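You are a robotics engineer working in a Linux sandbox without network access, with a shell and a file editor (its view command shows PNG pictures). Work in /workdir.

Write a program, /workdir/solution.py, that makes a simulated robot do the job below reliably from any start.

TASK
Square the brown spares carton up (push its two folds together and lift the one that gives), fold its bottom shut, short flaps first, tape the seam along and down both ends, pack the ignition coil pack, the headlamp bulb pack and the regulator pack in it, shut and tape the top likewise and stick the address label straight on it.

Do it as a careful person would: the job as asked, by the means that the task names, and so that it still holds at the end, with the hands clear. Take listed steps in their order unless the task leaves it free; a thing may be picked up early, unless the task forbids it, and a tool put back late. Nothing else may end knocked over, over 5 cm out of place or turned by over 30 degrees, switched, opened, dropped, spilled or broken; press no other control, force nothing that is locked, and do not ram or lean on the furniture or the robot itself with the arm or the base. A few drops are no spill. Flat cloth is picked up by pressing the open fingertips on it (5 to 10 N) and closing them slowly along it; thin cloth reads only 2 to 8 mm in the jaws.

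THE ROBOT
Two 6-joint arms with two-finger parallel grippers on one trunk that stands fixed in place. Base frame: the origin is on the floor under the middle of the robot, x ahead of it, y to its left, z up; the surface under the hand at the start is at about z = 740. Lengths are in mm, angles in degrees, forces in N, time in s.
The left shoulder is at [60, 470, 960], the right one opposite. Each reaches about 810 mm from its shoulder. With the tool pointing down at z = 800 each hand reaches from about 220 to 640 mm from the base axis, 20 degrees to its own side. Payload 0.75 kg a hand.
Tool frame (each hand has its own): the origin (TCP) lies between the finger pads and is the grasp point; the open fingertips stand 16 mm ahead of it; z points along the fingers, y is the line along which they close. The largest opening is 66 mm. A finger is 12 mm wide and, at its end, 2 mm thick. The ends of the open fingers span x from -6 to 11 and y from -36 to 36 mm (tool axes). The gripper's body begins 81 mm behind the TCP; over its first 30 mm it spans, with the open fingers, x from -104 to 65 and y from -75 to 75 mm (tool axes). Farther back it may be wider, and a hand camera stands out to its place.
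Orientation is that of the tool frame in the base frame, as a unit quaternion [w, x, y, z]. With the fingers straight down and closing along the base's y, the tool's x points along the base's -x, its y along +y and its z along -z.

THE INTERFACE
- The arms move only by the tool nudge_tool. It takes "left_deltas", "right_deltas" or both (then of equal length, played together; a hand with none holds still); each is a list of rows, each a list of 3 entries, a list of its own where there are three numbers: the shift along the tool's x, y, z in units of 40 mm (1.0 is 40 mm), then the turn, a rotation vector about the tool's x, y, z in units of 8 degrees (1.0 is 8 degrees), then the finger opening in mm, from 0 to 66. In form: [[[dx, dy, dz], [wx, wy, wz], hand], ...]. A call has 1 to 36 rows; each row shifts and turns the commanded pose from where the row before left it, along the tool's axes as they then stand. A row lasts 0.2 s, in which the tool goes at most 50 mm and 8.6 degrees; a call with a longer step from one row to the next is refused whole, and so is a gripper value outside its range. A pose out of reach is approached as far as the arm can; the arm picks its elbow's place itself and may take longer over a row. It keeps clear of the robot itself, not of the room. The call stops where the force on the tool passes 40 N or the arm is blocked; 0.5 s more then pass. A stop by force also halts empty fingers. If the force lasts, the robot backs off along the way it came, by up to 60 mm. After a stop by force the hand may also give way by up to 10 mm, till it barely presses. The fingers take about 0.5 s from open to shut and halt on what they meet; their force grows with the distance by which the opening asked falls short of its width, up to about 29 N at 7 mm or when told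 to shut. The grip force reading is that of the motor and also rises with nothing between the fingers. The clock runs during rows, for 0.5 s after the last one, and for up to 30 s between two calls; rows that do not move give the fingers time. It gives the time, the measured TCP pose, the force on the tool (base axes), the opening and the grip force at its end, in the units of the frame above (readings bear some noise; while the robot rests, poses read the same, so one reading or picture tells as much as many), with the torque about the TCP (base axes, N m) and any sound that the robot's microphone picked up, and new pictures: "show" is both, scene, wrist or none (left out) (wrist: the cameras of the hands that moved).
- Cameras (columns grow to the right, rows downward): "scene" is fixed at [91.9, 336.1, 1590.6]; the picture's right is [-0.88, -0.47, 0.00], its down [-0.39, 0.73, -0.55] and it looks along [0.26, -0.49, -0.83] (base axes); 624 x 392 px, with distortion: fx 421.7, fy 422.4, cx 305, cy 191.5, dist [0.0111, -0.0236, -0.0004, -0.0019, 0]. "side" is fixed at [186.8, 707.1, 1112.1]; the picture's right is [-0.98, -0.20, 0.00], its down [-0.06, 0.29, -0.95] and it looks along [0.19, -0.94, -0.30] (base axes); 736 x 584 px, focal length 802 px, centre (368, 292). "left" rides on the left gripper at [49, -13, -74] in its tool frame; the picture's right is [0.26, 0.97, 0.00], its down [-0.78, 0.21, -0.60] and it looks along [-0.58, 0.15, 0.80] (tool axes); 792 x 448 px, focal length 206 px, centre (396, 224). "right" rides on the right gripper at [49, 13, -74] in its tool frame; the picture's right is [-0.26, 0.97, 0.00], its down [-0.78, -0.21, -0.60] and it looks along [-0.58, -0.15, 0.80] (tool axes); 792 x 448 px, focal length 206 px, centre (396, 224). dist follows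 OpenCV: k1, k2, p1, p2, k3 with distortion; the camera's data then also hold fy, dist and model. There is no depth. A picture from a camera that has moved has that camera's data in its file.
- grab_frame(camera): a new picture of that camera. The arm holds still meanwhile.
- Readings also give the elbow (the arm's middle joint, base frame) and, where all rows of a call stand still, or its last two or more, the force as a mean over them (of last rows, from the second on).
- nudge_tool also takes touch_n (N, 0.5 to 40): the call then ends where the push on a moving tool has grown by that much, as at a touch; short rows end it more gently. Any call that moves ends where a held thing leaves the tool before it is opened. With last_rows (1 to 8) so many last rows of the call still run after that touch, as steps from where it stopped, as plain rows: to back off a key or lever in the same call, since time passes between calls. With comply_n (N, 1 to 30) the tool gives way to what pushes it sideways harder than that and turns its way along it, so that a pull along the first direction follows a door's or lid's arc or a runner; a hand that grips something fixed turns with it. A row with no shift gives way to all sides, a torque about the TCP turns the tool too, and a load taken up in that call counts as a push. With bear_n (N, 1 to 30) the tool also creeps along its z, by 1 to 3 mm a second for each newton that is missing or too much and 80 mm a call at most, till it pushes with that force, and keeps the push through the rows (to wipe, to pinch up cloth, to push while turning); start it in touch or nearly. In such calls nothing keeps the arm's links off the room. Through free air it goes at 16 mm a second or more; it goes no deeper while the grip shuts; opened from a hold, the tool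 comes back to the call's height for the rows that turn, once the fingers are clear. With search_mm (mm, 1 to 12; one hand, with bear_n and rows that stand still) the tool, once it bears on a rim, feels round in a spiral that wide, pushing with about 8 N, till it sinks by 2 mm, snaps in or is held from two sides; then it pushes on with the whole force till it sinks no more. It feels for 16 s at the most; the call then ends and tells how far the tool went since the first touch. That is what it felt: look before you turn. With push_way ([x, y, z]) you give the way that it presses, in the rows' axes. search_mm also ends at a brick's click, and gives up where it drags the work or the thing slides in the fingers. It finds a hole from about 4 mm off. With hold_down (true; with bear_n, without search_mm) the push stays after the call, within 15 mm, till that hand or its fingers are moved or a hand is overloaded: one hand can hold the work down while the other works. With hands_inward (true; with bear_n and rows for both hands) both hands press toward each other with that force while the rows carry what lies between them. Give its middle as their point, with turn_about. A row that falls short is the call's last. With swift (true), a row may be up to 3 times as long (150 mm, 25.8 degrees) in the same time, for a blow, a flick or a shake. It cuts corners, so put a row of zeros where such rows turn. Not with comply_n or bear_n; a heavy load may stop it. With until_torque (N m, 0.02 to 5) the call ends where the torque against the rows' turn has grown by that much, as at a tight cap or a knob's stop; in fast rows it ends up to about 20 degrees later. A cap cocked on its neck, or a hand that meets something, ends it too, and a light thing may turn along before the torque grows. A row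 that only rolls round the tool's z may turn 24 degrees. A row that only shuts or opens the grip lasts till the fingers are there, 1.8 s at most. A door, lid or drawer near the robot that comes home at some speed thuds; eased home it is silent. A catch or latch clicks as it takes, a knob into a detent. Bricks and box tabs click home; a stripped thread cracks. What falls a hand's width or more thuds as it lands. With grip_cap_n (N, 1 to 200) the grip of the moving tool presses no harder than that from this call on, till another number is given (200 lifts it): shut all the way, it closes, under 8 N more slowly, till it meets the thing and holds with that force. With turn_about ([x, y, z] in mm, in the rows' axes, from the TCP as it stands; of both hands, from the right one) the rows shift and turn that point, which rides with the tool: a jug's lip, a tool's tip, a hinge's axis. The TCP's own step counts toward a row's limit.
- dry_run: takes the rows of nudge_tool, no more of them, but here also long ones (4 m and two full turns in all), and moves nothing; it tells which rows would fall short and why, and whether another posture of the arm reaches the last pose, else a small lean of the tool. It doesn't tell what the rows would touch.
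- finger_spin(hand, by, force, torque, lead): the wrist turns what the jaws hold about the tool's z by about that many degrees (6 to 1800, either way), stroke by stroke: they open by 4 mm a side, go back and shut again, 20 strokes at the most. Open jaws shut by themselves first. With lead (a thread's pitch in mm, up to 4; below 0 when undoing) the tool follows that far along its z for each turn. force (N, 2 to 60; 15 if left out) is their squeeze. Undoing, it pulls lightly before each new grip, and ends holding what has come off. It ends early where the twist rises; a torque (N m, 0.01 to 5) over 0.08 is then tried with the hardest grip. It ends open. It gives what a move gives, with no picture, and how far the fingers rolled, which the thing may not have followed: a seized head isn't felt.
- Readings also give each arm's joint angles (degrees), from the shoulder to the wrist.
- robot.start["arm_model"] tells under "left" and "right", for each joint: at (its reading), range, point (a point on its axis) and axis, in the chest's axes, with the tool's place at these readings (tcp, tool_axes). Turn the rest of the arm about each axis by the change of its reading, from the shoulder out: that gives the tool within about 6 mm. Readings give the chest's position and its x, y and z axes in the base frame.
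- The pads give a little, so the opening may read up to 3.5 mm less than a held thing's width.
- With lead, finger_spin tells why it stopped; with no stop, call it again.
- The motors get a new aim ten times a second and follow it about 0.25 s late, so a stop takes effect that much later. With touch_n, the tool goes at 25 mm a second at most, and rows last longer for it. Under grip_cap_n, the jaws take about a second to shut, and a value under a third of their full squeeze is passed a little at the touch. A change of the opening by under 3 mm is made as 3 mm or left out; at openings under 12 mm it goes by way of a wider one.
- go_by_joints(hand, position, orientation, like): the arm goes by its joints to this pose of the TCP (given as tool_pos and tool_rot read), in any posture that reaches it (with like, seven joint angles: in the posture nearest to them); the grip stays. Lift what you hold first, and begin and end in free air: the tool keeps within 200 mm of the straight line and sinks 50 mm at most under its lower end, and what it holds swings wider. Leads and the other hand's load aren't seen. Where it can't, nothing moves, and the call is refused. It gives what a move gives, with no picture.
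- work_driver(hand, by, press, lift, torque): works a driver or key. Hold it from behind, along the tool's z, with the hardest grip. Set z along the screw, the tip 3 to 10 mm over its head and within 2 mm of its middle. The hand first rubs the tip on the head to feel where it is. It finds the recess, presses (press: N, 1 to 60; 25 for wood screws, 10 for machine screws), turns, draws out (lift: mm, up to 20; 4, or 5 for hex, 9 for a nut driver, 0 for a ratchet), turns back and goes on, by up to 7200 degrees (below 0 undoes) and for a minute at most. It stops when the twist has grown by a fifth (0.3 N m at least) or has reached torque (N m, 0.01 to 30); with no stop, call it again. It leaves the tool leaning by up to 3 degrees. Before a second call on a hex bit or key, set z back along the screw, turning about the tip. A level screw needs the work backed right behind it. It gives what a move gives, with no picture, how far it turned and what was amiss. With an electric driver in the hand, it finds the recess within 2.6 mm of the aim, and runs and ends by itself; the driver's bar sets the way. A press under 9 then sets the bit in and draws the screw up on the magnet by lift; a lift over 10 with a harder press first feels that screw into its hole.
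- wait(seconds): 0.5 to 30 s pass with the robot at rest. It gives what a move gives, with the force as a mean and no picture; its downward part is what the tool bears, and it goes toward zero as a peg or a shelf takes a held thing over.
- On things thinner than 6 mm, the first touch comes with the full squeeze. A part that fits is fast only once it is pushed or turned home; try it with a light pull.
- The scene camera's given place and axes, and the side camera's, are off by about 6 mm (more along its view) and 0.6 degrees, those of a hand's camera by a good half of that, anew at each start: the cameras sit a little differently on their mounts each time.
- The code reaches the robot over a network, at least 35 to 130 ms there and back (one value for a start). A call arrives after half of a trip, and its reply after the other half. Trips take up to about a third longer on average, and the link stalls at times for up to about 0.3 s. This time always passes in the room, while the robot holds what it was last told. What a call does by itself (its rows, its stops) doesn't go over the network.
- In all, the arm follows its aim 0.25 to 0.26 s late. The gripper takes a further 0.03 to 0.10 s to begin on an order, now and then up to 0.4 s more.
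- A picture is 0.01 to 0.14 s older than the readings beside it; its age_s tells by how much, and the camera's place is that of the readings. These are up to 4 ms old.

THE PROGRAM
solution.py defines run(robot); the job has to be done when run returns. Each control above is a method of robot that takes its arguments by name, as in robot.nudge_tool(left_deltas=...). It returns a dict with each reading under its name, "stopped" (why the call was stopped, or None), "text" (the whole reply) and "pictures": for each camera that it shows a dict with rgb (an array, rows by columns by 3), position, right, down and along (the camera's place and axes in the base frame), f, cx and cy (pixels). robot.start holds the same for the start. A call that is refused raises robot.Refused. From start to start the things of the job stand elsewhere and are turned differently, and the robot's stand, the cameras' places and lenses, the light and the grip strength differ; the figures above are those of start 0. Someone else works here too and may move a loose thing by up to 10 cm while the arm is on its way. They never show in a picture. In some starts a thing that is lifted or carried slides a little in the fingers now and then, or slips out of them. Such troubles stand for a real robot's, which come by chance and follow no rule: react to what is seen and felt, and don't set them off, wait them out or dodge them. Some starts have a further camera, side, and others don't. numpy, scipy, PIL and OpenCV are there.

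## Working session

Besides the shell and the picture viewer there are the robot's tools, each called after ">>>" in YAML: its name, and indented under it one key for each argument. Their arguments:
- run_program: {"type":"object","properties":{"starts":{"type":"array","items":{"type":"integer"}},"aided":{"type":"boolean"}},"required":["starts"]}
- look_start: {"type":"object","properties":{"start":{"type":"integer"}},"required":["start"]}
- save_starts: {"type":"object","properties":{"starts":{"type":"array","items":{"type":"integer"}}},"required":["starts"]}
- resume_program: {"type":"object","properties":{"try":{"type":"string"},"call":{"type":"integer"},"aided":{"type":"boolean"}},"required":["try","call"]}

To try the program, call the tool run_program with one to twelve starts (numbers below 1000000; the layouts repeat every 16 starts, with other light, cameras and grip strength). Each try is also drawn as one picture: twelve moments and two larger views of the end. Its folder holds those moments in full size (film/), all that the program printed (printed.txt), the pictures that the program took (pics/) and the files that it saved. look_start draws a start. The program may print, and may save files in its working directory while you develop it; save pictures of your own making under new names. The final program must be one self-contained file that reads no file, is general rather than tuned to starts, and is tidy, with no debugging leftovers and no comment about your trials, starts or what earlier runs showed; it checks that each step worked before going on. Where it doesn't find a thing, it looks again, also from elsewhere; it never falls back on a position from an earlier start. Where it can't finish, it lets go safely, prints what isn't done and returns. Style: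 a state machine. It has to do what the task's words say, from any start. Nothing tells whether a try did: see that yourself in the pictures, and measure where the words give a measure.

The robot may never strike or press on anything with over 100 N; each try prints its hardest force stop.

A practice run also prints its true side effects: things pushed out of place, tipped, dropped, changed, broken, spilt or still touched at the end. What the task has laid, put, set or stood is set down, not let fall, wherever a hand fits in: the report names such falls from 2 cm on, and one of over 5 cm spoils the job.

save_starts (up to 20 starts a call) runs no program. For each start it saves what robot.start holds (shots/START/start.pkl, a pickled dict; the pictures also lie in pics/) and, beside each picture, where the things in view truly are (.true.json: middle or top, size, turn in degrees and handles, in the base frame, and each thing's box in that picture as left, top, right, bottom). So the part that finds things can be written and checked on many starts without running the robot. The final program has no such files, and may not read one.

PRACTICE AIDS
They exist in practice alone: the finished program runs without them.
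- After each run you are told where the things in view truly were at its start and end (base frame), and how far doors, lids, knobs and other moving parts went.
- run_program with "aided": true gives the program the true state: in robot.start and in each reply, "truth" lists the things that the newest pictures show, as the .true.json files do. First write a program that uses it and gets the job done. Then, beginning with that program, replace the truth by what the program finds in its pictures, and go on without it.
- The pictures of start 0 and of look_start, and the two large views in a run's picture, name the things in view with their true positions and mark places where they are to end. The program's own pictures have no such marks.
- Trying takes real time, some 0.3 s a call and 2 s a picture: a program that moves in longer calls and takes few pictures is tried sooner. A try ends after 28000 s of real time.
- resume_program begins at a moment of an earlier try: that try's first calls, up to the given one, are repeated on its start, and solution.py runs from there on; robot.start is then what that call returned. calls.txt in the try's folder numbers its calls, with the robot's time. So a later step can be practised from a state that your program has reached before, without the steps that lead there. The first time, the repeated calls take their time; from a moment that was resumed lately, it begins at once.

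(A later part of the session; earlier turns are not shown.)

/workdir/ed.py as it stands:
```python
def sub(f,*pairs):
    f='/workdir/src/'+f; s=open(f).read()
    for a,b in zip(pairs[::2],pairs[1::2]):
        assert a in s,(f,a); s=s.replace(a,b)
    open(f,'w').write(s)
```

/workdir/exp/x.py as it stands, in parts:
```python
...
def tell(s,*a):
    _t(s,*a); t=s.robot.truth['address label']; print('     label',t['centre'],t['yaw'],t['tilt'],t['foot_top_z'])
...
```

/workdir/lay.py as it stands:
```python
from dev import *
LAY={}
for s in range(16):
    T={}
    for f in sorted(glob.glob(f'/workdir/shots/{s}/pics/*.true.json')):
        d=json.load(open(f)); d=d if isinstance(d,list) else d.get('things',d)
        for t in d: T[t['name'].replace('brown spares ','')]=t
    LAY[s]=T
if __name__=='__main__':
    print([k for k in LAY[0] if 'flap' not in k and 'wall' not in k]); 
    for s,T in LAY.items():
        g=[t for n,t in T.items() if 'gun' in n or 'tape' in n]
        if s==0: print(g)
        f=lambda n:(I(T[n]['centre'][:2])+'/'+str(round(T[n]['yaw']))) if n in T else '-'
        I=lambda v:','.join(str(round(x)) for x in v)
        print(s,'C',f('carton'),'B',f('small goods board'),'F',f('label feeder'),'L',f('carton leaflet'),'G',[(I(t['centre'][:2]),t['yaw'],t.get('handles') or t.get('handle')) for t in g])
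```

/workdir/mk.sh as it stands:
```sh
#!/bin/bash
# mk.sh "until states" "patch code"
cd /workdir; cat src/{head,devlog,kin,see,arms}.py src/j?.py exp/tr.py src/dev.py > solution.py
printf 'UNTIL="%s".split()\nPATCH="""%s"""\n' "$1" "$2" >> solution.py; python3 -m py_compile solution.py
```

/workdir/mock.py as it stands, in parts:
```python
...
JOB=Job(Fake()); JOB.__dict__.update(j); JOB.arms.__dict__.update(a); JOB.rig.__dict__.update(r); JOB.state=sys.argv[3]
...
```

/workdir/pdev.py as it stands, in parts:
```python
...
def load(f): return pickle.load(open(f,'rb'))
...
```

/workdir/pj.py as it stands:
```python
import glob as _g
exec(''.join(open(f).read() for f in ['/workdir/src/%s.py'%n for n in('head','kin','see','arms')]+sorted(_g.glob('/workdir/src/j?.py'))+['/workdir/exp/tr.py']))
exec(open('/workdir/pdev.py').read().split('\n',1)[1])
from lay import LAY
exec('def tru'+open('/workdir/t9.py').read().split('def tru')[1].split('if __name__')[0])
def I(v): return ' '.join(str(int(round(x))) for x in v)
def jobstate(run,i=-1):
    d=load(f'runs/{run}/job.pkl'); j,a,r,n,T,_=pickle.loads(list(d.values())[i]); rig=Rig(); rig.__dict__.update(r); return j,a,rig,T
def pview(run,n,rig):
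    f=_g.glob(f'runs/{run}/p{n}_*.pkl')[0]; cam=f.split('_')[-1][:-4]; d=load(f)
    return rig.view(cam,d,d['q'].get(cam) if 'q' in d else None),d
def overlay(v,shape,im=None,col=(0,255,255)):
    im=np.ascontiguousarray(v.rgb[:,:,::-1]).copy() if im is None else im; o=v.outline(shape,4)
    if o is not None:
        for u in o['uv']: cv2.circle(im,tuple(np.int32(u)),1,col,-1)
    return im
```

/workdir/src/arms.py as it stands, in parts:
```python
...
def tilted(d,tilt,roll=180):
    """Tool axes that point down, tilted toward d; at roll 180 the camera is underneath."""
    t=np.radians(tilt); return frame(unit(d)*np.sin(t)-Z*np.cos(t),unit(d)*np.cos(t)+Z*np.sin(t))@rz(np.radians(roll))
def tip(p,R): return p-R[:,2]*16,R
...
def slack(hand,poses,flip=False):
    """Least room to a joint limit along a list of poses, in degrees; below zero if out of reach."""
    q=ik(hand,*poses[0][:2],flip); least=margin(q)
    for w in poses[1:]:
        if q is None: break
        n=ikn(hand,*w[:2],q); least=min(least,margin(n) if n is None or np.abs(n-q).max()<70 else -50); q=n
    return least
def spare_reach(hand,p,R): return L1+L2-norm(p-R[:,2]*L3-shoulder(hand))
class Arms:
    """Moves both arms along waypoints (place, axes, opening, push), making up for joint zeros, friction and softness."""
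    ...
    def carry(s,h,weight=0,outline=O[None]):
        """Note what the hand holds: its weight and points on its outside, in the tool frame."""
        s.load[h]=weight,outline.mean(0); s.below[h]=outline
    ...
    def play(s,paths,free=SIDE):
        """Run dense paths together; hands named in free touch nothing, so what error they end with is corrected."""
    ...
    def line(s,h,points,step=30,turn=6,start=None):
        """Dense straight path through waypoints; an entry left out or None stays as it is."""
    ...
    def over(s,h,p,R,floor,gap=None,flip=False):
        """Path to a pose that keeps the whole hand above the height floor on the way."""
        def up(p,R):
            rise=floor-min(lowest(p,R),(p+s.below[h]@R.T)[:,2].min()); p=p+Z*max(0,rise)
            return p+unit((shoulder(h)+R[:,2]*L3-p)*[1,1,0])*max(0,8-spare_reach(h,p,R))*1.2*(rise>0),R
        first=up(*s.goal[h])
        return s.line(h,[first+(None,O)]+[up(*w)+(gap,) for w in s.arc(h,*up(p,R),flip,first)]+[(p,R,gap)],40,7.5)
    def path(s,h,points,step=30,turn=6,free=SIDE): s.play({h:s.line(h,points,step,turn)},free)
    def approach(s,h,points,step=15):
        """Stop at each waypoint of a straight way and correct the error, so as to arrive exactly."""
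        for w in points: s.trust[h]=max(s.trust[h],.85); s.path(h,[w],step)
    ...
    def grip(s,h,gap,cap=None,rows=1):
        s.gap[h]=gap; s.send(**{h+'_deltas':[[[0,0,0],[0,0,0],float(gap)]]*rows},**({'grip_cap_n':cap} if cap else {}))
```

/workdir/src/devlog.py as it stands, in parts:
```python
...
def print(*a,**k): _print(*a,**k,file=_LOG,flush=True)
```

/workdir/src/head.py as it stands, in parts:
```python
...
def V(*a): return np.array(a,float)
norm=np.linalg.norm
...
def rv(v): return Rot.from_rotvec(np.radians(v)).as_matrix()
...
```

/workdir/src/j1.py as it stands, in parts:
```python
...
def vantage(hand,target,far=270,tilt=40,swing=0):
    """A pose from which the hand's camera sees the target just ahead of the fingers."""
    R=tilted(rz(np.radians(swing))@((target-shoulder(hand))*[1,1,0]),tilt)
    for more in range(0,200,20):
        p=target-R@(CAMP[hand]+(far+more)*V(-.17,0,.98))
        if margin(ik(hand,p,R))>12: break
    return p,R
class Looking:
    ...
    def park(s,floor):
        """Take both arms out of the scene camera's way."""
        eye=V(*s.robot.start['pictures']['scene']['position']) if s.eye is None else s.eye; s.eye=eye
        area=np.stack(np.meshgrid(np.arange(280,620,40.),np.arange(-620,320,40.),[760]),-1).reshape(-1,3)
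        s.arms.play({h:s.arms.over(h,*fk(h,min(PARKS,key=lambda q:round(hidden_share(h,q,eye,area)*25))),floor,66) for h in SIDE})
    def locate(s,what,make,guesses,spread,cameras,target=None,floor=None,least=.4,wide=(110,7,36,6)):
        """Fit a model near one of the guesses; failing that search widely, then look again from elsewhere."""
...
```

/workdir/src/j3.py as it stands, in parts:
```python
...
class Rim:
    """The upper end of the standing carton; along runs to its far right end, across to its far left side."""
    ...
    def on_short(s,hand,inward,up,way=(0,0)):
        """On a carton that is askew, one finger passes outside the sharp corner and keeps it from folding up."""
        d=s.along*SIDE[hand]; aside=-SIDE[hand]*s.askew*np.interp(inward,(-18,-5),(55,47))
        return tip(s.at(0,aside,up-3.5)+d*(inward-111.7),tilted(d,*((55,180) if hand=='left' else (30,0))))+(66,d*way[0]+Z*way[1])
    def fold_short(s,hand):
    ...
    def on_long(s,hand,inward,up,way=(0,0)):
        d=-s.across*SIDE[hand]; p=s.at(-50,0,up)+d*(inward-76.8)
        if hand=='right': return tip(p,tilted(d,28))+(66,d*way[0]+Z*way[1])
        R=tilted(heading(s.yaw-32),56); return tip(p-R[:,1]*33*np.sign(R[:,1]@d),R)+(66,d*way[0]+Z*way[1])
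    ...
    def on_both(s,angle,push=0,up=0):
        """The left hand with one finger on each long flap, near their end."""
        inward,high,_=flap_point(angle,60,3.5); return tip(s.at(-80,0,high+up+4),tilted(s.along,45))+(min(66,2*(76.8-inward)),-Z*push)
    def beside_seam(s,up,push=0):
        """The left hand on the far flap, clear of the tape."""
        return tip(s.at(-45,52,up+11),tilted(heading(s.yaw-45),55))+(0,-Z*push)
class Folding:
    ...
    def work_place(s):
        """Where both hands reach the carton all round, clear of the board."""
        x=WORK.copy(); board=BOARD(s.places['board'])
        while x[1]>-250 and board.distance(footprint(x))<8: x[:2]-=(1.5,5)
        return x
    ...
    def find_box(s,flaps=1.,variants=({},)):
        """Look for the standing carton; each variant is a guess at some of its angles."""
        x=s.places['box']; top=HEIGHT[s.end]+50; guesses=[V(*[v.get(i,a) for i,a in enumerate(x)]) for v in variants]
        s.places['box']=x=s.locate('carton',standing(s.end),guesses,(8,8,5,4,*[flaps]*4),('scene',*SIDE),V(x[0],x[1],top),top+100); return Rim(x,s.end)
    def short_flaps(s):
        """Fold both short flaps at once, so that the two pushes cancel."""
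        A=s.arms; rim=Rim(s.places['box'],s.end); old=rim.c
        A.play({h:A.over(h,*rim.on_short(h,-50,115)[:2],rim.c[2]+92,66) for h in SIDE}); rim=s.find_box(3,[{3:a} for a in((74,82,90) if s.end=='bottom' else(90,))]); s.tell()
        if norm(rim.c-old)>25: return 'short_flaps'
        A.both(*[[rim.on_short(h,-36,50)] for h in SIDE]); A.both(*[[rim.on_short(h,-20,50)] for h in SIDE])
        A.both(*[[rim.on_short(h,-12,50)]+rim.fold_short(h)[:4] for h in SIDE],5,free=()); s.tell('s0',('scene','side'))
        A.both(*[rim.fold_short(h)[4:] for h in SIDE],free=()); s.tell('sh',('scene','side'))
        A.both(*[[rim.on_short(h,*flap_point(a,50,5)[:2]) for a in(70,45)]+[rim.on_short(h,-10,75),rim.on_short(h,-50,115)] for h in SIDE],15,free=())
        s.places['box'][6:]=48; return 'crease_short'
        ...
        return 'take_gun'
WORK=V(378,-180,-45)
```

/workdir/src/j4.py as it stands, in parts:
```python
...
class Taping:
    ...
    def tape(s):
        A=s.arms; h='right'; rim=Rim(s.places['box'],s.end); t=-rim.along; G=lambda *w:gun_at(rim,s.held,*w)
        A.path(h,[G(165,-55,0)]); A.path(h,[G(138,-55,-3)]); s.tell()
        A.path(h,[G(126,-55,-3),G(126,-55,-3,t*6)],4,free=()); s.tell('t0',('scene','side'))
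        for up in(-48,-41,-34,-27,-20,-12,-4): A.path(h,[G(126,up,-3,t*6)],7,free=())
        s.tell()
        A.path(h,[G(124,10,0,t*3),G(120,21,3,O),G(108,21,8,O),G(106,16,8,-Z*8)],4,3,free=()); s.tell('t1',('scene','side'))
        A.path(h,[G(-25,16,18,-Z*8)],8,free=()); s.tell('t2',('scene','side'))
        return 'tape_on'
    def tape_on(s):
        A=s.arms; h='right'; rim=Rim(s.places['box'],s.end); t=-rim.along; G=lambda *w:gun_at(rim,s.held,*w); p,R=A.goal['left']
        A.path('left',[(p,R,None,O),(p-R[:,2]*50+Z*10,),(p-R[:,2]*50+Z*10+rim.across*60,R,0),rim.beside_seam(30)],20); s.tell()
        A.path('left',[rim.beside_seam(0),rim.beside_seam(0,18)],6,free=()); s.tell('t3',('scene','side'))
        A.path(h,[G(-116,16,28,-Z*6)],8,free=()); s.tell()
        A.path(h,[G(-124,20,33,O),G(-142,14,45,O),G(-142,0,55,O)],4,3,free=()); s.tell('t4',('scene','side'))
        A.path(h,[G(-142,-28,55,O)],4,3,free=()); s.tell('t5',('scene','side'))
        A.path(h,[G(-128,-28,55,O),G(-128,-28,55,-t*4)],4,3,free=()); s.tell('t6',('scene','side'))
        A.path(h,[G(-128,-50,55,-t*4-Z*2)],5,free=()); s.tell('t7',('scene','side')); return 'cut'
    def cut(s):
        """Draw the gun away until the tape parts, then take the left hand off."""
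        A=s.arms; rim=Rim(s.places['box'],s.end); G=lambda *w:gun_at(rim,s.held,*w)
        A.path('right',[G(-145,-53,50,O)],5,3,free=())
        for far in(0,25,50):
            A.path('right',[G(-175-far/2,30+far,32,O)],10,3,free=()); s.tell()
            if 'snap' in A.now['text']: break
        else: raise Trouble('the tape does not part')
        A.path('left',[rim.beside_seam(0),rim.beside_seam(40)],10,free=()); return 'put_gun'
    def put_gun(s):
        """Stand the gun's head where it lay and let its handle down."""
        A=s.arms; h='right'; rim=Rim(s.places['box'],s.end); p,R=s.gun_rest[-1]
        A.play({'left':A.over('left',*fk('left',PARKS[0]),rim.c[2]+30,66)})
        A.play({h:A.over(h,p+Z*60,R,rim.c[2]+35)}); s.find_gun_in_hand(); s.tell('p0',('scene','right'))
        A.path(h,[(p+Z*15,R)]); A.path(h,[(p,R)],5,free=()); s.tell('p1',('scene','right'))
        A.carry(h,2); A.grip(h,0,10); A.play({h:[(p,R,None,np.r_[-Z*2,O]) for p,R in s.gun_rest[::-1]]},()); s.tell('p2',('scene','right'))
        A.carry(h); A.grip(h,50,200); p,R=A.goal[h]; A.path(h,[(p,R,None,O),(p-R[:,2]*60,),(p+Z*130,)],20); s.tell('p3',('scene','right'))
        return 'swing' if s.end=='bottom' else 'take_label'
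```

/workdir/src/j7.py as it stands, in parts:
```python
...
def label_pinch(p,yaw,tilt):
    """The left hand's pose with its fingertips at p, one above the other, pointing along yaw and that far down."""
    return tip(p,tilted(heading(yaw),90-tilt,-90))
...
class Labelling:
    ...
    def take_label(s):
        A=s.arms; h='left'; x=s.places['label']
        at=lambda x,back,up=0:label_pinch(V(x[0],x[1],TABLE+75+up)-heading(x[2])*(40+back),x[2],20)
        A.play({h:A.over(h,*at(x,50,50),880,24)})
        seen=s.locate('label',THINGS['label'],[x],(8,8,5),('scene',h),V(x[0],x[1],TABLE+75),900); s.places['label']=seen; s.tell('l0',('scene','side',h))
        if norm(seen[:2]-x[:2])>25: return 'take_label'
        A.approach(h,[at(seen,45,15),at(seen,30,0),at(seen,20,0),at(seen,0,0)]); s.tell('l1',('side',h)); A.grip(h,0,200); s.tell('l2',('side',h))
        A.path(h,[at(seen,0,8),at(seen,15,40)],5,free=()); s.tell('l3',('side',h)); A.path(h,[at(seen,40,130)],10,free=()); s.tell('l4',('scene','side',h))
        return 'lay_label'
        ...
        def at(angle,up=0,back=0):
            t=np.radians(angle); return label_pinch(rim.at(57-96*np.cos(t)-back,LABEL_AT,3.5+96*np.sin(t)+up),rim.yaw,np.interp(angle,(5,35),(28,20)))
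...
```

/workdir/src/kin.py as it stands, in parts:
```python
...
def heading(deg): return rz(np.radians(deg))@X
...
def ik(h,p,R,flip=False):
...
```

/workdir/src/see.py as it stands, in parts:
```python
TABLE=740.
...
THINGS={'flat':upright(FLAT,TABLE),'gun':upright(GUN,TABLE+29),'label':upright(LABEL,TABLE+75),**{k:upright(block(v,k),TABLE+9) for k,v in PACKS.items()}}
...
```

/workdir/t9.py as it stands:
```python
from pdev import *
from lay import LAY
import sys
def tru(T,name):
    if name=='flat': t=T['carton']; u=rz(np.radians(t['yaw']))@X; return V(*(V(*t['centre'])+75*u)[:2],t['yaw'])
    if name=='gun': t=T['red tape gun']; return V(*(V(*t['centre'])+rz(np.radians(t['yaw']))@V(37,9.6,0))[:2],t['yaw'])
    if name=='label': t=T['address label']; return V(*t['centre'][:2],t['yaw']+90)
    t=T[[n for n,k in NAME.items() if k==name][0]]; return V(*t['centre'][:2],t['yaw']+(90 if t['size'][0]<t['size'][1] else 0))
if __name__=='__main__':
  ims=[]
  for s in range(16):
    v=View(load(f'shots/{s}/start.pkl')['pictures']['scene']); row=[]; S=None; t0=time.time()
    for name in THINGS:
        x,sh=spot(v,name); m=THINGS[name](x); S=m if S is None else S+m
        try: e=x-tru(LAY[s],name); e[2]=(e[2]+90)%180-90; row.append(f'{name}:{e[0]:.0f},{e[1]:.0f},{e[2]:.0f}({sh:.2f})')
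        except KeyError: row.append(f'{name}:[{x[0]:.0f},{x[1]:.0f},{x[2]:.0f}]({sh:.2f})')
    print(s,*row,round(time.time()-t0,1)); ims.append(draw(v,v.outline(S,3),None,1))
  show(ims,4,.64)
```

View /workdir/runs/099_start10/film.png

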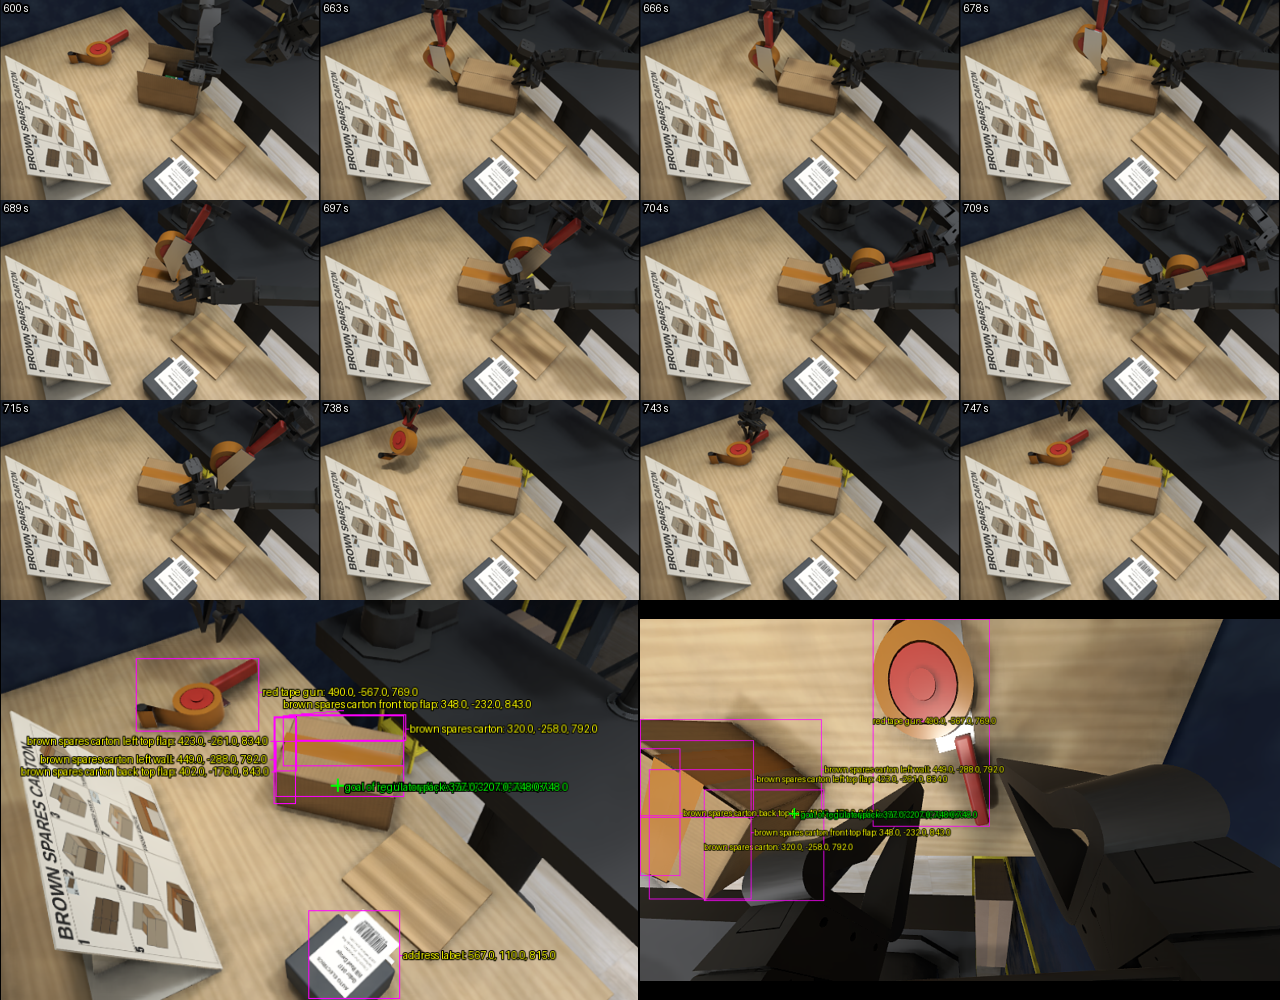

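```bash
cd /workdir
python3 - <<'E'
from ed import sub
sub('j4.py',"""        for up in(-48,-41,-34,-27,-20,-12,-4): A.path(h,[G(126,up,-3,t*6)],7,free=())
        s.tell()
""","""        A.path(h,[G(126,-4,-3,t*6)],7,free=()); s.tell()
""","-55,0)","-41,0)","G(138,-55","G(138,-41","G(126,-55,-3),G(126,-55","G(126,-41,-3),G(126,-41",
"G(-142,-28,55,O)","G(-142,-25,55,O)","G(-128,-28,55,O),G(-128,-28,55,-t*4)","G(-128,-25,55,O),G(-128,-25,55,-t*4)","G(-128,-50,55,-t*4-Z*2)","G(-128,-34,55,-t*4-Z*1)","G(-145,-53,50,O)","G(-145,-36,50,O)")
E
cat > reach.py <<'E'
"""reach.py end state nstates : min joint margin / spare reach per state over carton places"""
import sys,io,contextlib
args=sys.argv[1:]; sys.argv=['m','098','0','survey','0']
exec(open('mock.py').read())
import copy
base=copy.deepcopy((JOB.places,JOB.arms.now,JOB.arms.cmd,JOB.arms.goal))
_c2=Arms.commands
def commands(s,h,path):
    for w in path: LEAST[h[0]+'r']=min(LEAST.get(h[0]+'r',99),spare_reach(h,*w[:2]))
    return _c2(s,h,path)
Arms.commands=commands
OUT=[]
def warn(m):
    if 'reach' in m: OUT.append(m)
PL=eval(args[3]) if len(args)>3 else [(378,-180,-45),(398,-180,-45),(358,-180,-45),(378,-155,-45),(378,-210,-45),(378,-180,-37),(378,-180,-53),(360,-240,-45)]
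for x in PL:
    JOB.places,JOB.arms.now,JOB.arms.cmd,JOB.arms.goal=copy.deepcopy(base); JOB.end=args[0]; JOB.arms.carry('left'); JOB.arms.carry('right'); JOB.park(950)
    JOB.places['box']=V(*x,82 if args[0]=='bottom' else 90,0,0,0,0); JOB.state=args[1]; line=[]
    for i in range(int(args[2])):
        st=JOB.state; LEAST.clear(); OUT.clear()
        try:
            with contextlib.redirect_stdout(io.StringIO()): JOB.state=getattr(JOB,st)()
        except Exception as e: line.append(f'{st} FAIL {OUT[:1]} {e!r}'[:110]); break
        g=lambda k:round(LEAST[k]) if k in LEAST else ''
        line.append(f"{st[:7]} {g('left')}/{g('lr')},{g('right')}/{g('rr')} s{g('stand')}"+('!' if OUT else ''))
        if not JOB.state: break
    print(x,' | '.join(line))
E
python3 reach.py bottom short_flaps 12; python3 reach.py top short_flaps 13
```

```text
(378, -180, -45) short_flaps FAIL [] Trouble('the right hand cannot reach [ 537. -261. 1042.]')
(398, -180, -45) short_flaps FAIL [] Trouble('the right hand cannot reach [ 557. -261. 1042.]')
(358, -180, -45) short_f 29/76,5/4 s79 | crease_ 50/99,5/4 s56 | long_fl 34/83,46/99 s87 | take_gu /,26/99 s99 | aim_gun 40/57,26/99 s99 | hold_fl 35/66,/ s84 | tape /,51/99 s99 | tape_on 33/86,19/45 s84 | cut 33/84,25/45 s99 | put_gun 36/84,15/13 s99 | swing 35/75,34/99 s83 | flip 23/68,9/99 s93
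(378, -155, -45) short_flaps FAIL [] Trouble('the right hand cannot reach [ 537. -236. 1042.]')
(378, -210, -45) short_flaps FAIL [] Trouble('the right hand cannot reach [ 537. -291. 1042.]')
(378, -180, -37) short_flaps FAIL [] Trouble('the right hand cannot reach [ 547. -238. 1042.]')
(378, -180, -53) short_f 32/93,12/13 s79 | crease_ 56/99,12/13 s78 | long_fl 29/37,46/99 s99 | take_gu /,26/99 s99 | aim_gun 31/37,26/99 s99 | hold_fl 37/72,/ s95 | tape /,48/99 s99 | tape_on 26/51,10/3 s95 | cut 26/48,16/10 s99 | put_gun 28/48,13/7 s99 | swing 35/65,34/99 s83 | flip 23/68,9/99 s93
(360, -240, -45) short_f 13/17,7/13 s79 | crease_ 38/61,7/13 s58 | long_fl 23/40,40/99 s87 | take_gu /,26/99 s99 | aim_gun 18/3,26/99 s99 | hold_fl 21/11,/ s84 | tape /,52/99 s99 | tape_on 22/32,24/99 s84 | cut 22/35,29/93 s99 | put_gun 24/35,20/33 s99 | swing 27/27,34/99 s83 | flip 23/68,9/99 s93
(378, -180, -45) short_f 26/99,25/57 s33 | crease_ 51/99,25/57 s41 | long_fl 25/92,39/99 s54 | take_gu /,26/99 s99 | aim_gun 36/77,26/99 s99 | hold_fl 28/83,/ s37 | tape /,62/99 s99 | tape_on 24/86,28/69 s37 | cut 24/85,33/84 s80 | put_gun 28/85,24/57 s99 | take_la 19/99,/ s51 | lay_lab 25/80,36/99 s20 | press_l 46/99,41/99 s69
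(398, -180, -45) short_f 25/96,21/38 s47 | crease_ 50/99,21/38 s59 | long_fl 23/78,41/99 s67 | take_gu /,26/99 s99 | aim_gun 33/71,26/99 s99 | hold_fl 27/76,/ s45 | tape /,59/99 s99 | tape_on 22/73,30/71 s45 | cut 22/72,33/84 s80 | put_gun 26/72,24/57 s99 | take_la 19/99,/ s51 | lay_lab 24/72,36/99 s29 | press_l 45/99,38/92 s73
(358, -180, -45) short_f 27/99,28/75 s16 | crease_ 51/99,28/75 s24 | long_fl 27/99,37/99 s43 | take_gu /,26/99 s99 | aim_gun 37/82,26/99 s91 | hold_fl 29/88,/ s31 | tape /,64/99 s99 | tape_on FAIL [] Trouble('the left hand cannot reach [330. -67. 902.]')
(378, -155, -45) short_f 30/99,25/52 s33 | crease_ 55/99,25/52 s41 | long_fl 29/99,42/99 s54 | take_gu /,26/99 s99 | aim_gun 40/99,26/99 s99 | hold_fl 31/99,/ s37 | tape /,61/99 s99 | tape_on 18/99,25/45 s37 | cut 28/99,28/62 s80 | put_gun 32/99,24/43 s99 | take_la 19/99,/ s51 | lay_lab 29/99,36/99 s20 | press_l 50/99,38/90 s69
(378, -210, -45) short_f 21/73,25/62 s33 | crease_ 46/99,25/62 s41 | long_fl 20/71,35/99 s54 | take_gu /,26/99 s99 | aim_gun 29/49,26/99 s99 | hold_fl 23/55,/ s37 | tape /,63/99 s99 | tape_on 19/62,30/98 s37 | cut 19/61,36/99 s80 | put_gun 23/61,24/70 s99 | take_la 19/99,/ s51 | lay_lab 20/53,36/99 s20 | press_l 42/99,44/99 s69
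(378, -180, -37) short_f 23/84,17/28 s22 | crease_ 46/99,17/28 s29 | long_fl 27/99,37/99 s54 | take_gu /,26/99 s99 | aim_gun 32/60,26/99 s92 | hold_fl 25/65,/ s36 | tape /,57/99 s99 | tape_on 11/77,35/99 s36 | cut 28/99,40/99 s80 | put_gun 32/99,24/77 s99 | take_la 19/99,/ s51 | lay_lab 23/71,36/99 s15 | press_l 43/99,40/99 s68
(378, -180, -53) short_f 28/99,32/87 s44 | crease_ 54/99,32/87 s52 | long_fl 22/58,41/99 s56 | take_gu /,26/99 s99 | aim_gun 29/58,26/99 s99 | hold_fl 30/94,/ s43 | tape /,60/99 s99 | tape_on 19/62,18/23 s43 | cut 19/61,22/40 s80 | put_gun 23/61,24/30 s99 | take_la 19/99,/ s51 | lay_lab 26/84,36/99 s33 | press_l 48/99,40/99 s73
(360, -240, -45) short_f 15/49,26/81 s18 | crease_ 41/99,26/81 s24 | long_fl 17/56,29/99 s45 | take_gu /,26/99 s99 | aim_gun 22/26,26/99 s95 | hold_fl 17/31,/ s33 | tape /,64/99 s99 | tape_on 16/42,31/99 s33 | cut 16/47,36/99 s80 | put_gun 20/47,24/79 s99 | take_la 19/99,/ s51 | lay_lab 14/31,33/99 s17 | press_l 38/99,49/99 s68
```

```bash
cd /workdir && python3 - <<'E'
from pj import *
for end in('top','bottom'):
  for x in((358,-180,-45),(380,-180,-45),(380,-180,-37),(380,-220,-52)):
    rim=Rim(V(*x,90),end); p,R=rim.on_both(90)[:2]
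    print(end,x,*[I(ik('left',*w[:2])[3:])+' |' for w in(rim.on_both(46,0,60),rim.on_both(46),(p,R),(p-R[:,2]*50+Z*10,R),(p-R[:,2]*50+Z*10+rim.across*60,R),rim.beside_seam(30),rim.beside_seam(0),rim.on_short('left',-50,115),rim.on_short('left',50,5),rim.on_long('left',-35,115),rim.on_long('left',50,5))])
E
```

```text
top (358, -180, -45) -33 39 49 | -41 32 58 | -47 28 66 | -47 31 66 | -47 24 63 | 68 32 -88 | 74 31 -95 | -70 32 90 | -79 25 97 | 58 30 -72 | 86 17 -97 |
top (380, -180, -45) -31 39 45 | -38 32 54 | -44 28 61 | -44 30 62 | -43 23 57 | 65 34 -85 | 70 33 -91 | -69 29 88 | -77 23 93 | 55 32 -70 | 79 19 -91 |
top (380, -180, -37) -36 47 56 | -42 41 64 | -47 37 70 | -47 39 71 | -50 32 71 | 69 24 -83 | 77 23 -92 | -65 41 90 | -71 33 92 | 54 21 -64 | 91 9 -97 |
top (380, -220, -52) -21 40 30 | -26 31 36 | -30 27 41 | -32 27 43 | -26 22 33 | 55 46 -75 | 58 44 -79 | -62 21 74 | -62 17 72 | 48 44 -62 | 60 28 -74 |
bottom (358, -180, -45) -27 50 40 | -32 41 47 | -37 36 53 | -36 39 53 | -33 33 47 | 55 37 -72 | 60 35 -78 | -54 38 70 | -61 28 76 | 44 37 -55 | 58 20 -68 |
bottom (380, -180, -45) -25 50 37 | -30 41 43 | -34 35 49 | -33 39 49 | -30 33 42 | 53 40 -71 | 58 37 -77 | -52 35 67 | -58 26 72 | 43 40 -55 | 56 23 -67 |
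bottom (380, -180, -37) -31 58 47 | -35 49 54 | -39 44 59 | -39 48 60 | -39 41 58 | 51 29 -63 | 57 27 -71 | -54 47 75 | -59 37 77 | 36 30 -44 | 44 13 -50 |
bottom (380, -220, -52) -17 52 24 | -20 42 29 | -23 36 32 | -24 37 34 | -18 33 24 | 48 52 -64 | 50 49 -69 | -42 29 52 | -43 23 51 | 39 54 -49 | 48 34 -60 |
```

```bash
cd /workdir && python3 - <<'E'
from ed import sub
sub('j4.py',"""        A.path('left',[(p,R,None,O),(p-R[:,2]*50+Z*10,),(p-R[:,2]*50+Z*10+rim.across*60,R,0),rim.beside_seam(30)],20); s.tell()
""","""        A.path('left',[(p,R,None,O),(p-R[:,2]*50+Z*10,),(p-R[:,2]*50+Z*10+rim.across*60,R,0)],20)
        A.play({'left':A.over('left',*rim.beside_seam(30)[:2],rim.c[2]+30)}); s.tell()
""")
sub('j3.py',"x=WORK.copy()","x=WORK[s.end].copy()","WORK=V(378,-180,-45)","WORK={'bottom':V(356,-182,-47),'top':V(380,-180,-46)}",
"tilted(d,*((55,180) if hand=='left' else (30,0))))","tilted(d,*((55,180) if hand=='left' else (np.interp(up,(55,105),(30,16)),0))))",
"on_short(h,-50,115)","on_short(h,-45,108)")
E
python3 reach.py bottom short_flaps 12 "[(356,-182,-47),(376,-182,-47),(336,-182,-47),(356,-160,-47),(356,-182,-40),(356,-182,-54),(340,-235,-47)]";python3 reach.py top short_flaps 13 "[(358,-180,-45),(380,-180,-37),(365,-230,-46)]"
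```

```text
(356, -182, -47) short_f 30/80,20/28 s79 | crease_ 51/99,20/28 s58 | long_fl 33/75,46/99 s87 | take_gu /,26/99 s99 | aim_gun 40/60,26/99 s99 | hold_fl 36/69,/ s84 | tape /,50/99 s99 | tape_on 32/80,17/36 s84 | cut 32/78,23/38 s99 | put_gun 35/78,13/9 s99 | swing 35/75,34/99 s83 | flip 23/68,9/99 s93
(376, -182, -47) short_f 29/76,14/11 s79 | crease_ 50/99,14/11 s65 | long_fl 31/62,47/99 s95 | take_gu /,26/99 s99 | aim_gun 38/54,26/99 s99 | hold_fl 35/63,/ s91 | tape /,51/99 s99 | tape_on 30/68,19/38 s91 | cut 30/66,25/38 s99 | put_gun 32/66,14/9 s99 | swing 35/68,34/99 s83 | flip 23/68,9/99 s93
(336, -182, -47) short_f 31/84,24/45 s79 | crease_ 51/99,24/45 s45 | long_fl 35/88,45/99 s87 | take_gu /,26/99 s99 | aim_gun 41/64,26/99 s99 | hold_fl 37/73,/ s84 | tape /,49/99 s99 | tape_on 34/92,15/33 s84 | cut 34/90,21/37 s99 | put_gun 37/90,12/8 s99 | swing 35/75,34/99 s83 | flip 23/68,9/99 s93
(356, -160, -47) short_f 34/99,19/21 s79 | crease_ 55/99,19/21 s58 | long_fl 37/90,46/99 s87 | take_gu /,26/99 s99 | aim_gun 44/79,26/99 s99 | hold_fl 40/88,/ s84 | tape /,49/99 s99 | tape_on 35/97,14/15 s84 | cut 35/95,20/20 s99 | put_gun 38/95,13/7 s99 | swing 35/75,34/99 s83 | flip 23/68,9/99 s93
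(356, -182, -40) short_f 25/58,12/10 s79 | crease_ 44/90,12/10 s46 | long_fl 35/99,45/99 s87 | take_gu /,26/99 s99 | aim_gun 36/46,26/99 s99 | hold_fl 33/54,/ s84 | tape /,52/99 s99 | tape_on 33/77,24/75 s84 | cut 35/95,29/69 s99 | put_gun 38/95,19/25 s99 | swing 30/75,34/99 s83 | flip 23/68,9/99 s93
(356, -182, -54) short_f 34/98,25/48 s79 | crease_ 56/99,25/48 s65 | long_fl 30/47,47/99 s87 | take_gu /,26/99 s99 | aim_gun 34/47,26/99 s99 | hold_fl 38/78,/ s84 | tape /,46/99 s99 | tape_on FAIL [] Trouble('the right hand cannot reach [ 180.   40. 1058.]')
(340, -235, -47) short_f 18/31,24/55 s79 | crease_ 40/73,24/55 s45 | long_fl 26/48,39/99 s87 | take_gu /,26/99 s99 | aim_gun 26/16,26/99 s99 | hold_fl 25/24,/ s84 | tape /,51/99 s99 | tape_on 25/45,20/82 s84 | cut 25/45,25/80 s99 | put_gun 27/45,17/28 s99 | swing 30/38,34/99 s83 | flip 23/68,9/99 s93
(358, -180, -45) short_f 27/99,38/96 s16 | crease_ 50/99,39/96 s24 | long_fl 27/99,37/99 s43 | take_gu /,26/99 s99 | aim_gun 37/82,26/99 s91 | hold_fl 29/88,/ s31 | tape /,64/99 s99 | tape_on 26/98,26/66 s31 | cut 26/97,31/84 s80 | put_gun 30/97,24/57 s99 | take_la 19/99,/ s51 | lay_lab 26/87,36/99 s17 | press_l 47/99,43/99 s68
(380, -180, -37) short_f 22/83,27/52 s23 | crease_ 45/99,30/53 s31 | long_fl 27/99,38/99 s54 | take_gu /,26/99 s99 | aim_gun 32/59,26/99 s92 | hold_fl 25/65,/ s36 | tape /,56/99 s99 | tape_on 25/77,35/99 s36 | cut 27/99,41/99 s80 | put_gun 31/99,24/77 s99 | take_la 19/99,/ s51 | lay_lab 23/70,36/99 s17 | press_l 43/99,39/99 s68
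(365, -230, -46) short_f 18/60,38/99 s24 | crease_ 42/99,39/99 s30 | long_fl 18/60,31/99 s49 | take_gu /,26/99 s99 | aim_gun 26/36,26/99 s96 | hold_fl 20/41,/ s36 | tape /,66/99 s99 | tape_on 17/51,30/99 s36 | cut 17/50,35/99 s80 | put_gun 20/50,24/75 s99 | take_la 19/99,/ s51 | lay_lab 17/39,34/99 s17 | press_l 40/99,47/99 s68
```

```bash
cd /workdir && python3 - <<'E'
from ed import sub
sub('j3.py',"V(356,-182,-47)","V(356,-182,-45.5)")
sub('j7.py',"""        at=lambda x,back,up=0:label_pinch(V(x[0],x[1],TABLE+75+up)-heading(x[2])*(40+back),x[2],20)
""","""        at=lambda x,back,up=0:label_pinch(V(x[0],x[1],TABLE+75+up)-heading(x[2])*(40+back),x[2],20)
""")
E
python3 - <<'E'
from pj import *
import pickle
L=pickle.load(open('lay.pkl','rb'))
for k in(2,4,13,14):
  x=L[k]['label']
  for tilt in(14,20,26): print(k,tilt,[I(ik('left',*label_pinch(V(x[0],x[1],815+up)-heading(x[2])*(40+b),x[2],tilt))[2:]) for b,up in((50,50),(30,0),(0,0),(15,40),(40,130))])
E
```

```text
2 14 ['132 178 55 91', '125 178 60 90', '118 178 55 91', '124 178 52 91', '130 178 39 91']
2 20 ['131 178 45 91', '125 178 50 91', '118 178 46 91', '123 178 42 91', '128 177 28 92']
2 26 ['129 178 34 91', '124 178 40 91', '117 178 35 91', '121 178 31 91', '125 176 18 93']
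4 14 ['143 -162 63 86', '136 -164 69 88', '130 -165 64 87', '135 -164 60 85', '141 -158 45 78']
4 20 ['142 -161 52 84', '136 -163 59 86', '130 -164 54 85', '135 -162 50 83', '139 -154 34 73']
4 26 ['140 -158 41 80', '135 -162 48 84', '129 -163 44 83', '133 -160 39 80', '136 -145 24 64']
13 14 ['125 -159 52 81', '118 -161 56 83', '111 -161 52 82', '117 -160 49 80', '123 -153 39 73']
13 20 ['124 -156 42 78', '118 -159 47 81', '111 -159 42 79', '116 -157 39 77', '121 -147 29 66']
13 26 ['122 -151 32 73', '117 -156 37 77', '110 -155 33 75', '114 -152 30 72', '118 -134 20 53']
14 14 ['132 -157 57 82', '125 -160 61 84', '119 -160 57 83', '124 -159 54 81', '130 -152 42 73']
14 20 ['131 -155 47 79', '125 -158 51 82', '119 -159 47 81', '123 -156 44 78', '128 -146 32 67']
14 26 ['129 -151 36 74', '124 -156 41 79', '118 -156 37 78', '122 -152 34 74', '125 -135 23 55']
```

```bash
cd /workdir && python3 - <<'E'
from pj import *
import pickle
L=pickle.load(open('lay.pkl','rb'))
for flip in(False,True):
  print([I(ik('left',*label_pinch(V(x[0],x[1],815+40)-heading(x[2])*55,x[2],20),flip)[3:]) for x in [L[k]['label'] for k in range(16)]])
  for x in((380,-180,-46),(365,-230,-46),(380,-180,-37),(380,-180,-55)):
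    rim=Rim(V(*x,90),'top'); print('  lay',[I(ik('left',*label_pinch(rim.at(a,35,u),x[2],t),flip)[3:]) for a,u,t in((-2,125,20),(-2,80,20),(-26,50,21),(-39,10,28),(-84,14,28),(-130,50,28))])
E
```

```text
['-101 57 52', '-121 51 63', '178 42 91', '-102 54 47', '-162 50 83', '-137 47 69', '-89 66 54', '-79 70 34', '-145 46 73', '-102 50 42', '-89 61 38', '-91 60 42', '-83 66 34', '-157 39 77', '-156 44 78', '-148 40 72']
  lay ['-90 20 7', '-106 20 24', '-118 23 38', '-107 20 29', '-118 24 42', '-115 26 41']
  lay ['-69 25 -14', '-82 23 0', '-97 24 17', '-84 22 7', '-99 25 24', '-100 27 27']
  lay ['-83 31 5', '-93 31 16', '-101 33 26', '-92 30 20', '-98 33 30', '-96 36 30']
  lay ['-100 8 13', '-133 11 46', '-148 16 62', '-137 11 52', '-149 17 65', '-148 18 64']
['79 -57 -128', '59 -51 -117', '-2 -42 -89', '78 -54 -133', '18 -50 -97', '43 -47 -111', '91 -66 -126', '101 -70 -146', '35 -46 -107', '78 -50 -138', '91 -61 -142', '89 -60 -138', '97 -66 -146', '23 -39 -103', '24 -44 -102', '32 -40 -108']
  lay ['90 -20 -173', '74 -20 -156', '62 -23 -142', '73 -20 -151', '62 -24 -138', '65 -26 -139']
  lay ['111 -25 166', '98 -23 -180', '83 -24 -163', '96 -22 -173', '81 -25 -156', '80 -27 -153']
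  lay ['97 -31 -175', '87 -31 -164', '79 -33 -154', '88 -30 -160', '82 -33 -150', '84 -36 -150']
  lay ['80 -8 -167', '47 -11 -134', '32 -16 -118', '43 -11 -128', '31 -17 -115', '32 -18 -116']
```

```bash
cd /workdir && cat > src/j7.py <<'E'

LABEL_AT=35
def label_pinch(p,yaw,tilt,skew):
    """The left hand's pose with its fingertips at p, one above the other, for a label that points along yaw and that far down."""
    return tip(p,tilted(heading(yaw),90-tilt,-90)@rv(Y*skew))
def at_feeder(x,skew,back=0,up=0): return label_pinch(V(x[0],x[1],TABLE+75+up)-heading(x[2])*(40+back),x[2],20,skew)
def on_label(rim,along,up,push=0,gap=None):
    """The upright right hand with both fingertips on the label."""
    return tip(rim.at(along,LABEL_AT,3.5+up),tilted(rim.along,0))+(gap,-Z*push)
class Labelling:
    """Sticking the label on."""
    def take_label(s):
        """Pinch the end that overhangs the feeder and peel the label off."""
        A=s.arms; h='left'; x=s.places['label']
        s.skew=min(range(-24,25,6),key=lambda k:abs(k)+100*(not -163<ik(h,*at_feeder(x,k))[3]<0))
        A.play({h:A.over(h,*at_feeder(x,s.skew,50,50),880,24)})
        s.places['label']=seen=s.locate('label',THINGS['label'],[x],(8,8,5),('scene',h),V(x[0],x[1],TABLE+75),900); s.tell('l0',('scene','side',h))
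        if norm(seen[:2]-x[:2])>25: return 'take_label'
        at=lambda *w:at_feeder(seen,s.skew,*w)
        A.approach(h,[at(45,15),at(30),at(20),at(0)]); A.grip(h,0,200); s.tell('l2',('side',h))
        A.path(h,[at(0,8),at(15,40)],5,free=()); A.path(h,[at(40,130)],10,free=()); s.tell('l4',('scene','side',h))
        return 'lay_label'
    def lay_label(s):
        """Touch the label's hanging end down, lower the rest about that end, hold it and draw the fingers out."""
        A=s.arms; h='left'; rim=Rim(s.places['box'],s.end); old=rim.c
        def at(angle,up=0,back=0):
            t=np.radians(angle); return label_pinch(rim.at(57-96*np.cos(t)-back,LABEL_AT,3.5+96*np.sin(t)+up),rim.yaw,np.interp(angle,(5,35),(28,20)),s.skew)
        A.play({h:A.over(h,*at(45,55),905),'right':A.over('right',*vantage('right',rim.c,330),900,44)}); rim=s.find_box(1); s.tell('m0',('scene','side',h,'right'))
        if norm(rim.c-old)>25: return 'lay_label'
        A.approach(h,[at(45,40),at(45,25),at(45,10)])
        A.path(h,[at(a) for a in np.linspace(45,4,16)],4,free=()); s.tell('m3',('side','right'))
        A.play({'right':A.over('right',*on_label(rim,35,30)[:2],870,44)})
        A.path('right',[on_label(rim,35,8),on_label(rim,35,0,8),on_label(rim,35,8),on_label(rim,5,8),on_label(rim,5,0,10)],5,free=())
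        A.path(h,[at(4,4)+(10,),at(4,4),at(4,4),at(4,4,15)],3,free=()); A.path(h,[at(4,6,45),at(4,40,90)],5,free=()); s.tell('m7',('side','left'))
        return 'press_label'
    def press_label(s):
        A=s.arms; rim=Rim(s.places['box'],s.end)
        for gap,spots in((54,(-12,-30,-46,10,29,46)),(18,(46,23,0,-23,-46))):
            A.path('right',[on_label(rim,a,*w,gap) for a in spots for w in((8,0),(0,7),(8,0))],8,free=())
        A.path('right',[on_label(rim,0,80)]); s.park(900); s.tell('n',('scene','side'))
E
python3 - <<'E'
from pj import *
import pickle
L=pickle.load(open('lay.pkl','rb'))
for k in range(16):
  x=L[k]['label']; sk=min(range(-24,25,6),key=lambda k:abs(k)+100*(not -163<ik('left',*at_feeder(x,k))[3]<0)); rim=Rim(V(380,-180,-46,90),'top')
  if sk: print(k,sk,slack('left',[at_feeder(x,sk,*w) for w in((50,50),(30,0),(0,0),(40,130))]),[I(ik('left',*label_pinch(rim.at(a,35,u),-46,t,sk))[3:]) for a,u,t in((-2,125,20),(-2,80,20),(-26,50,21),(-39,10,28),(-84,14,28),(-130,50,28))])
E
sed -i "s/A.play({'left':A.over('left',\*fk('left',PARKS\[0\]),rim.c\[2\]+30,66)})/&; s.tell('p',('scene','side'))/" src/j4.py; grep -c "s.tell('p'," src/j4.py; python3 mock.py 097 -2 take_label 3;  ./mk.sh '' ''
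```

```text
2 12 18.34773473347886 ['-80 36 -2', '-88 36 8', '-96 36 19', '-88 35 12', '-95 37 23', '-94 39 24']
4 6 22.93718773662866 ['-84 28 2', '-95 28 15', '-105 30 27', '-95 27 19', '-104 30 30', '-103 32 31']
1
take_label calls 8 t 15 {'left': 18, 'jump': 4, 'stand': 51}
lay_label calls 17 t 49 {'left': 21, 'jump': 6, 'stand': 26, 'right': 36}
press_label calls 24 t 89 {'right': 44, 'jump': 14, 'stand': 69, 'left': 43}
```

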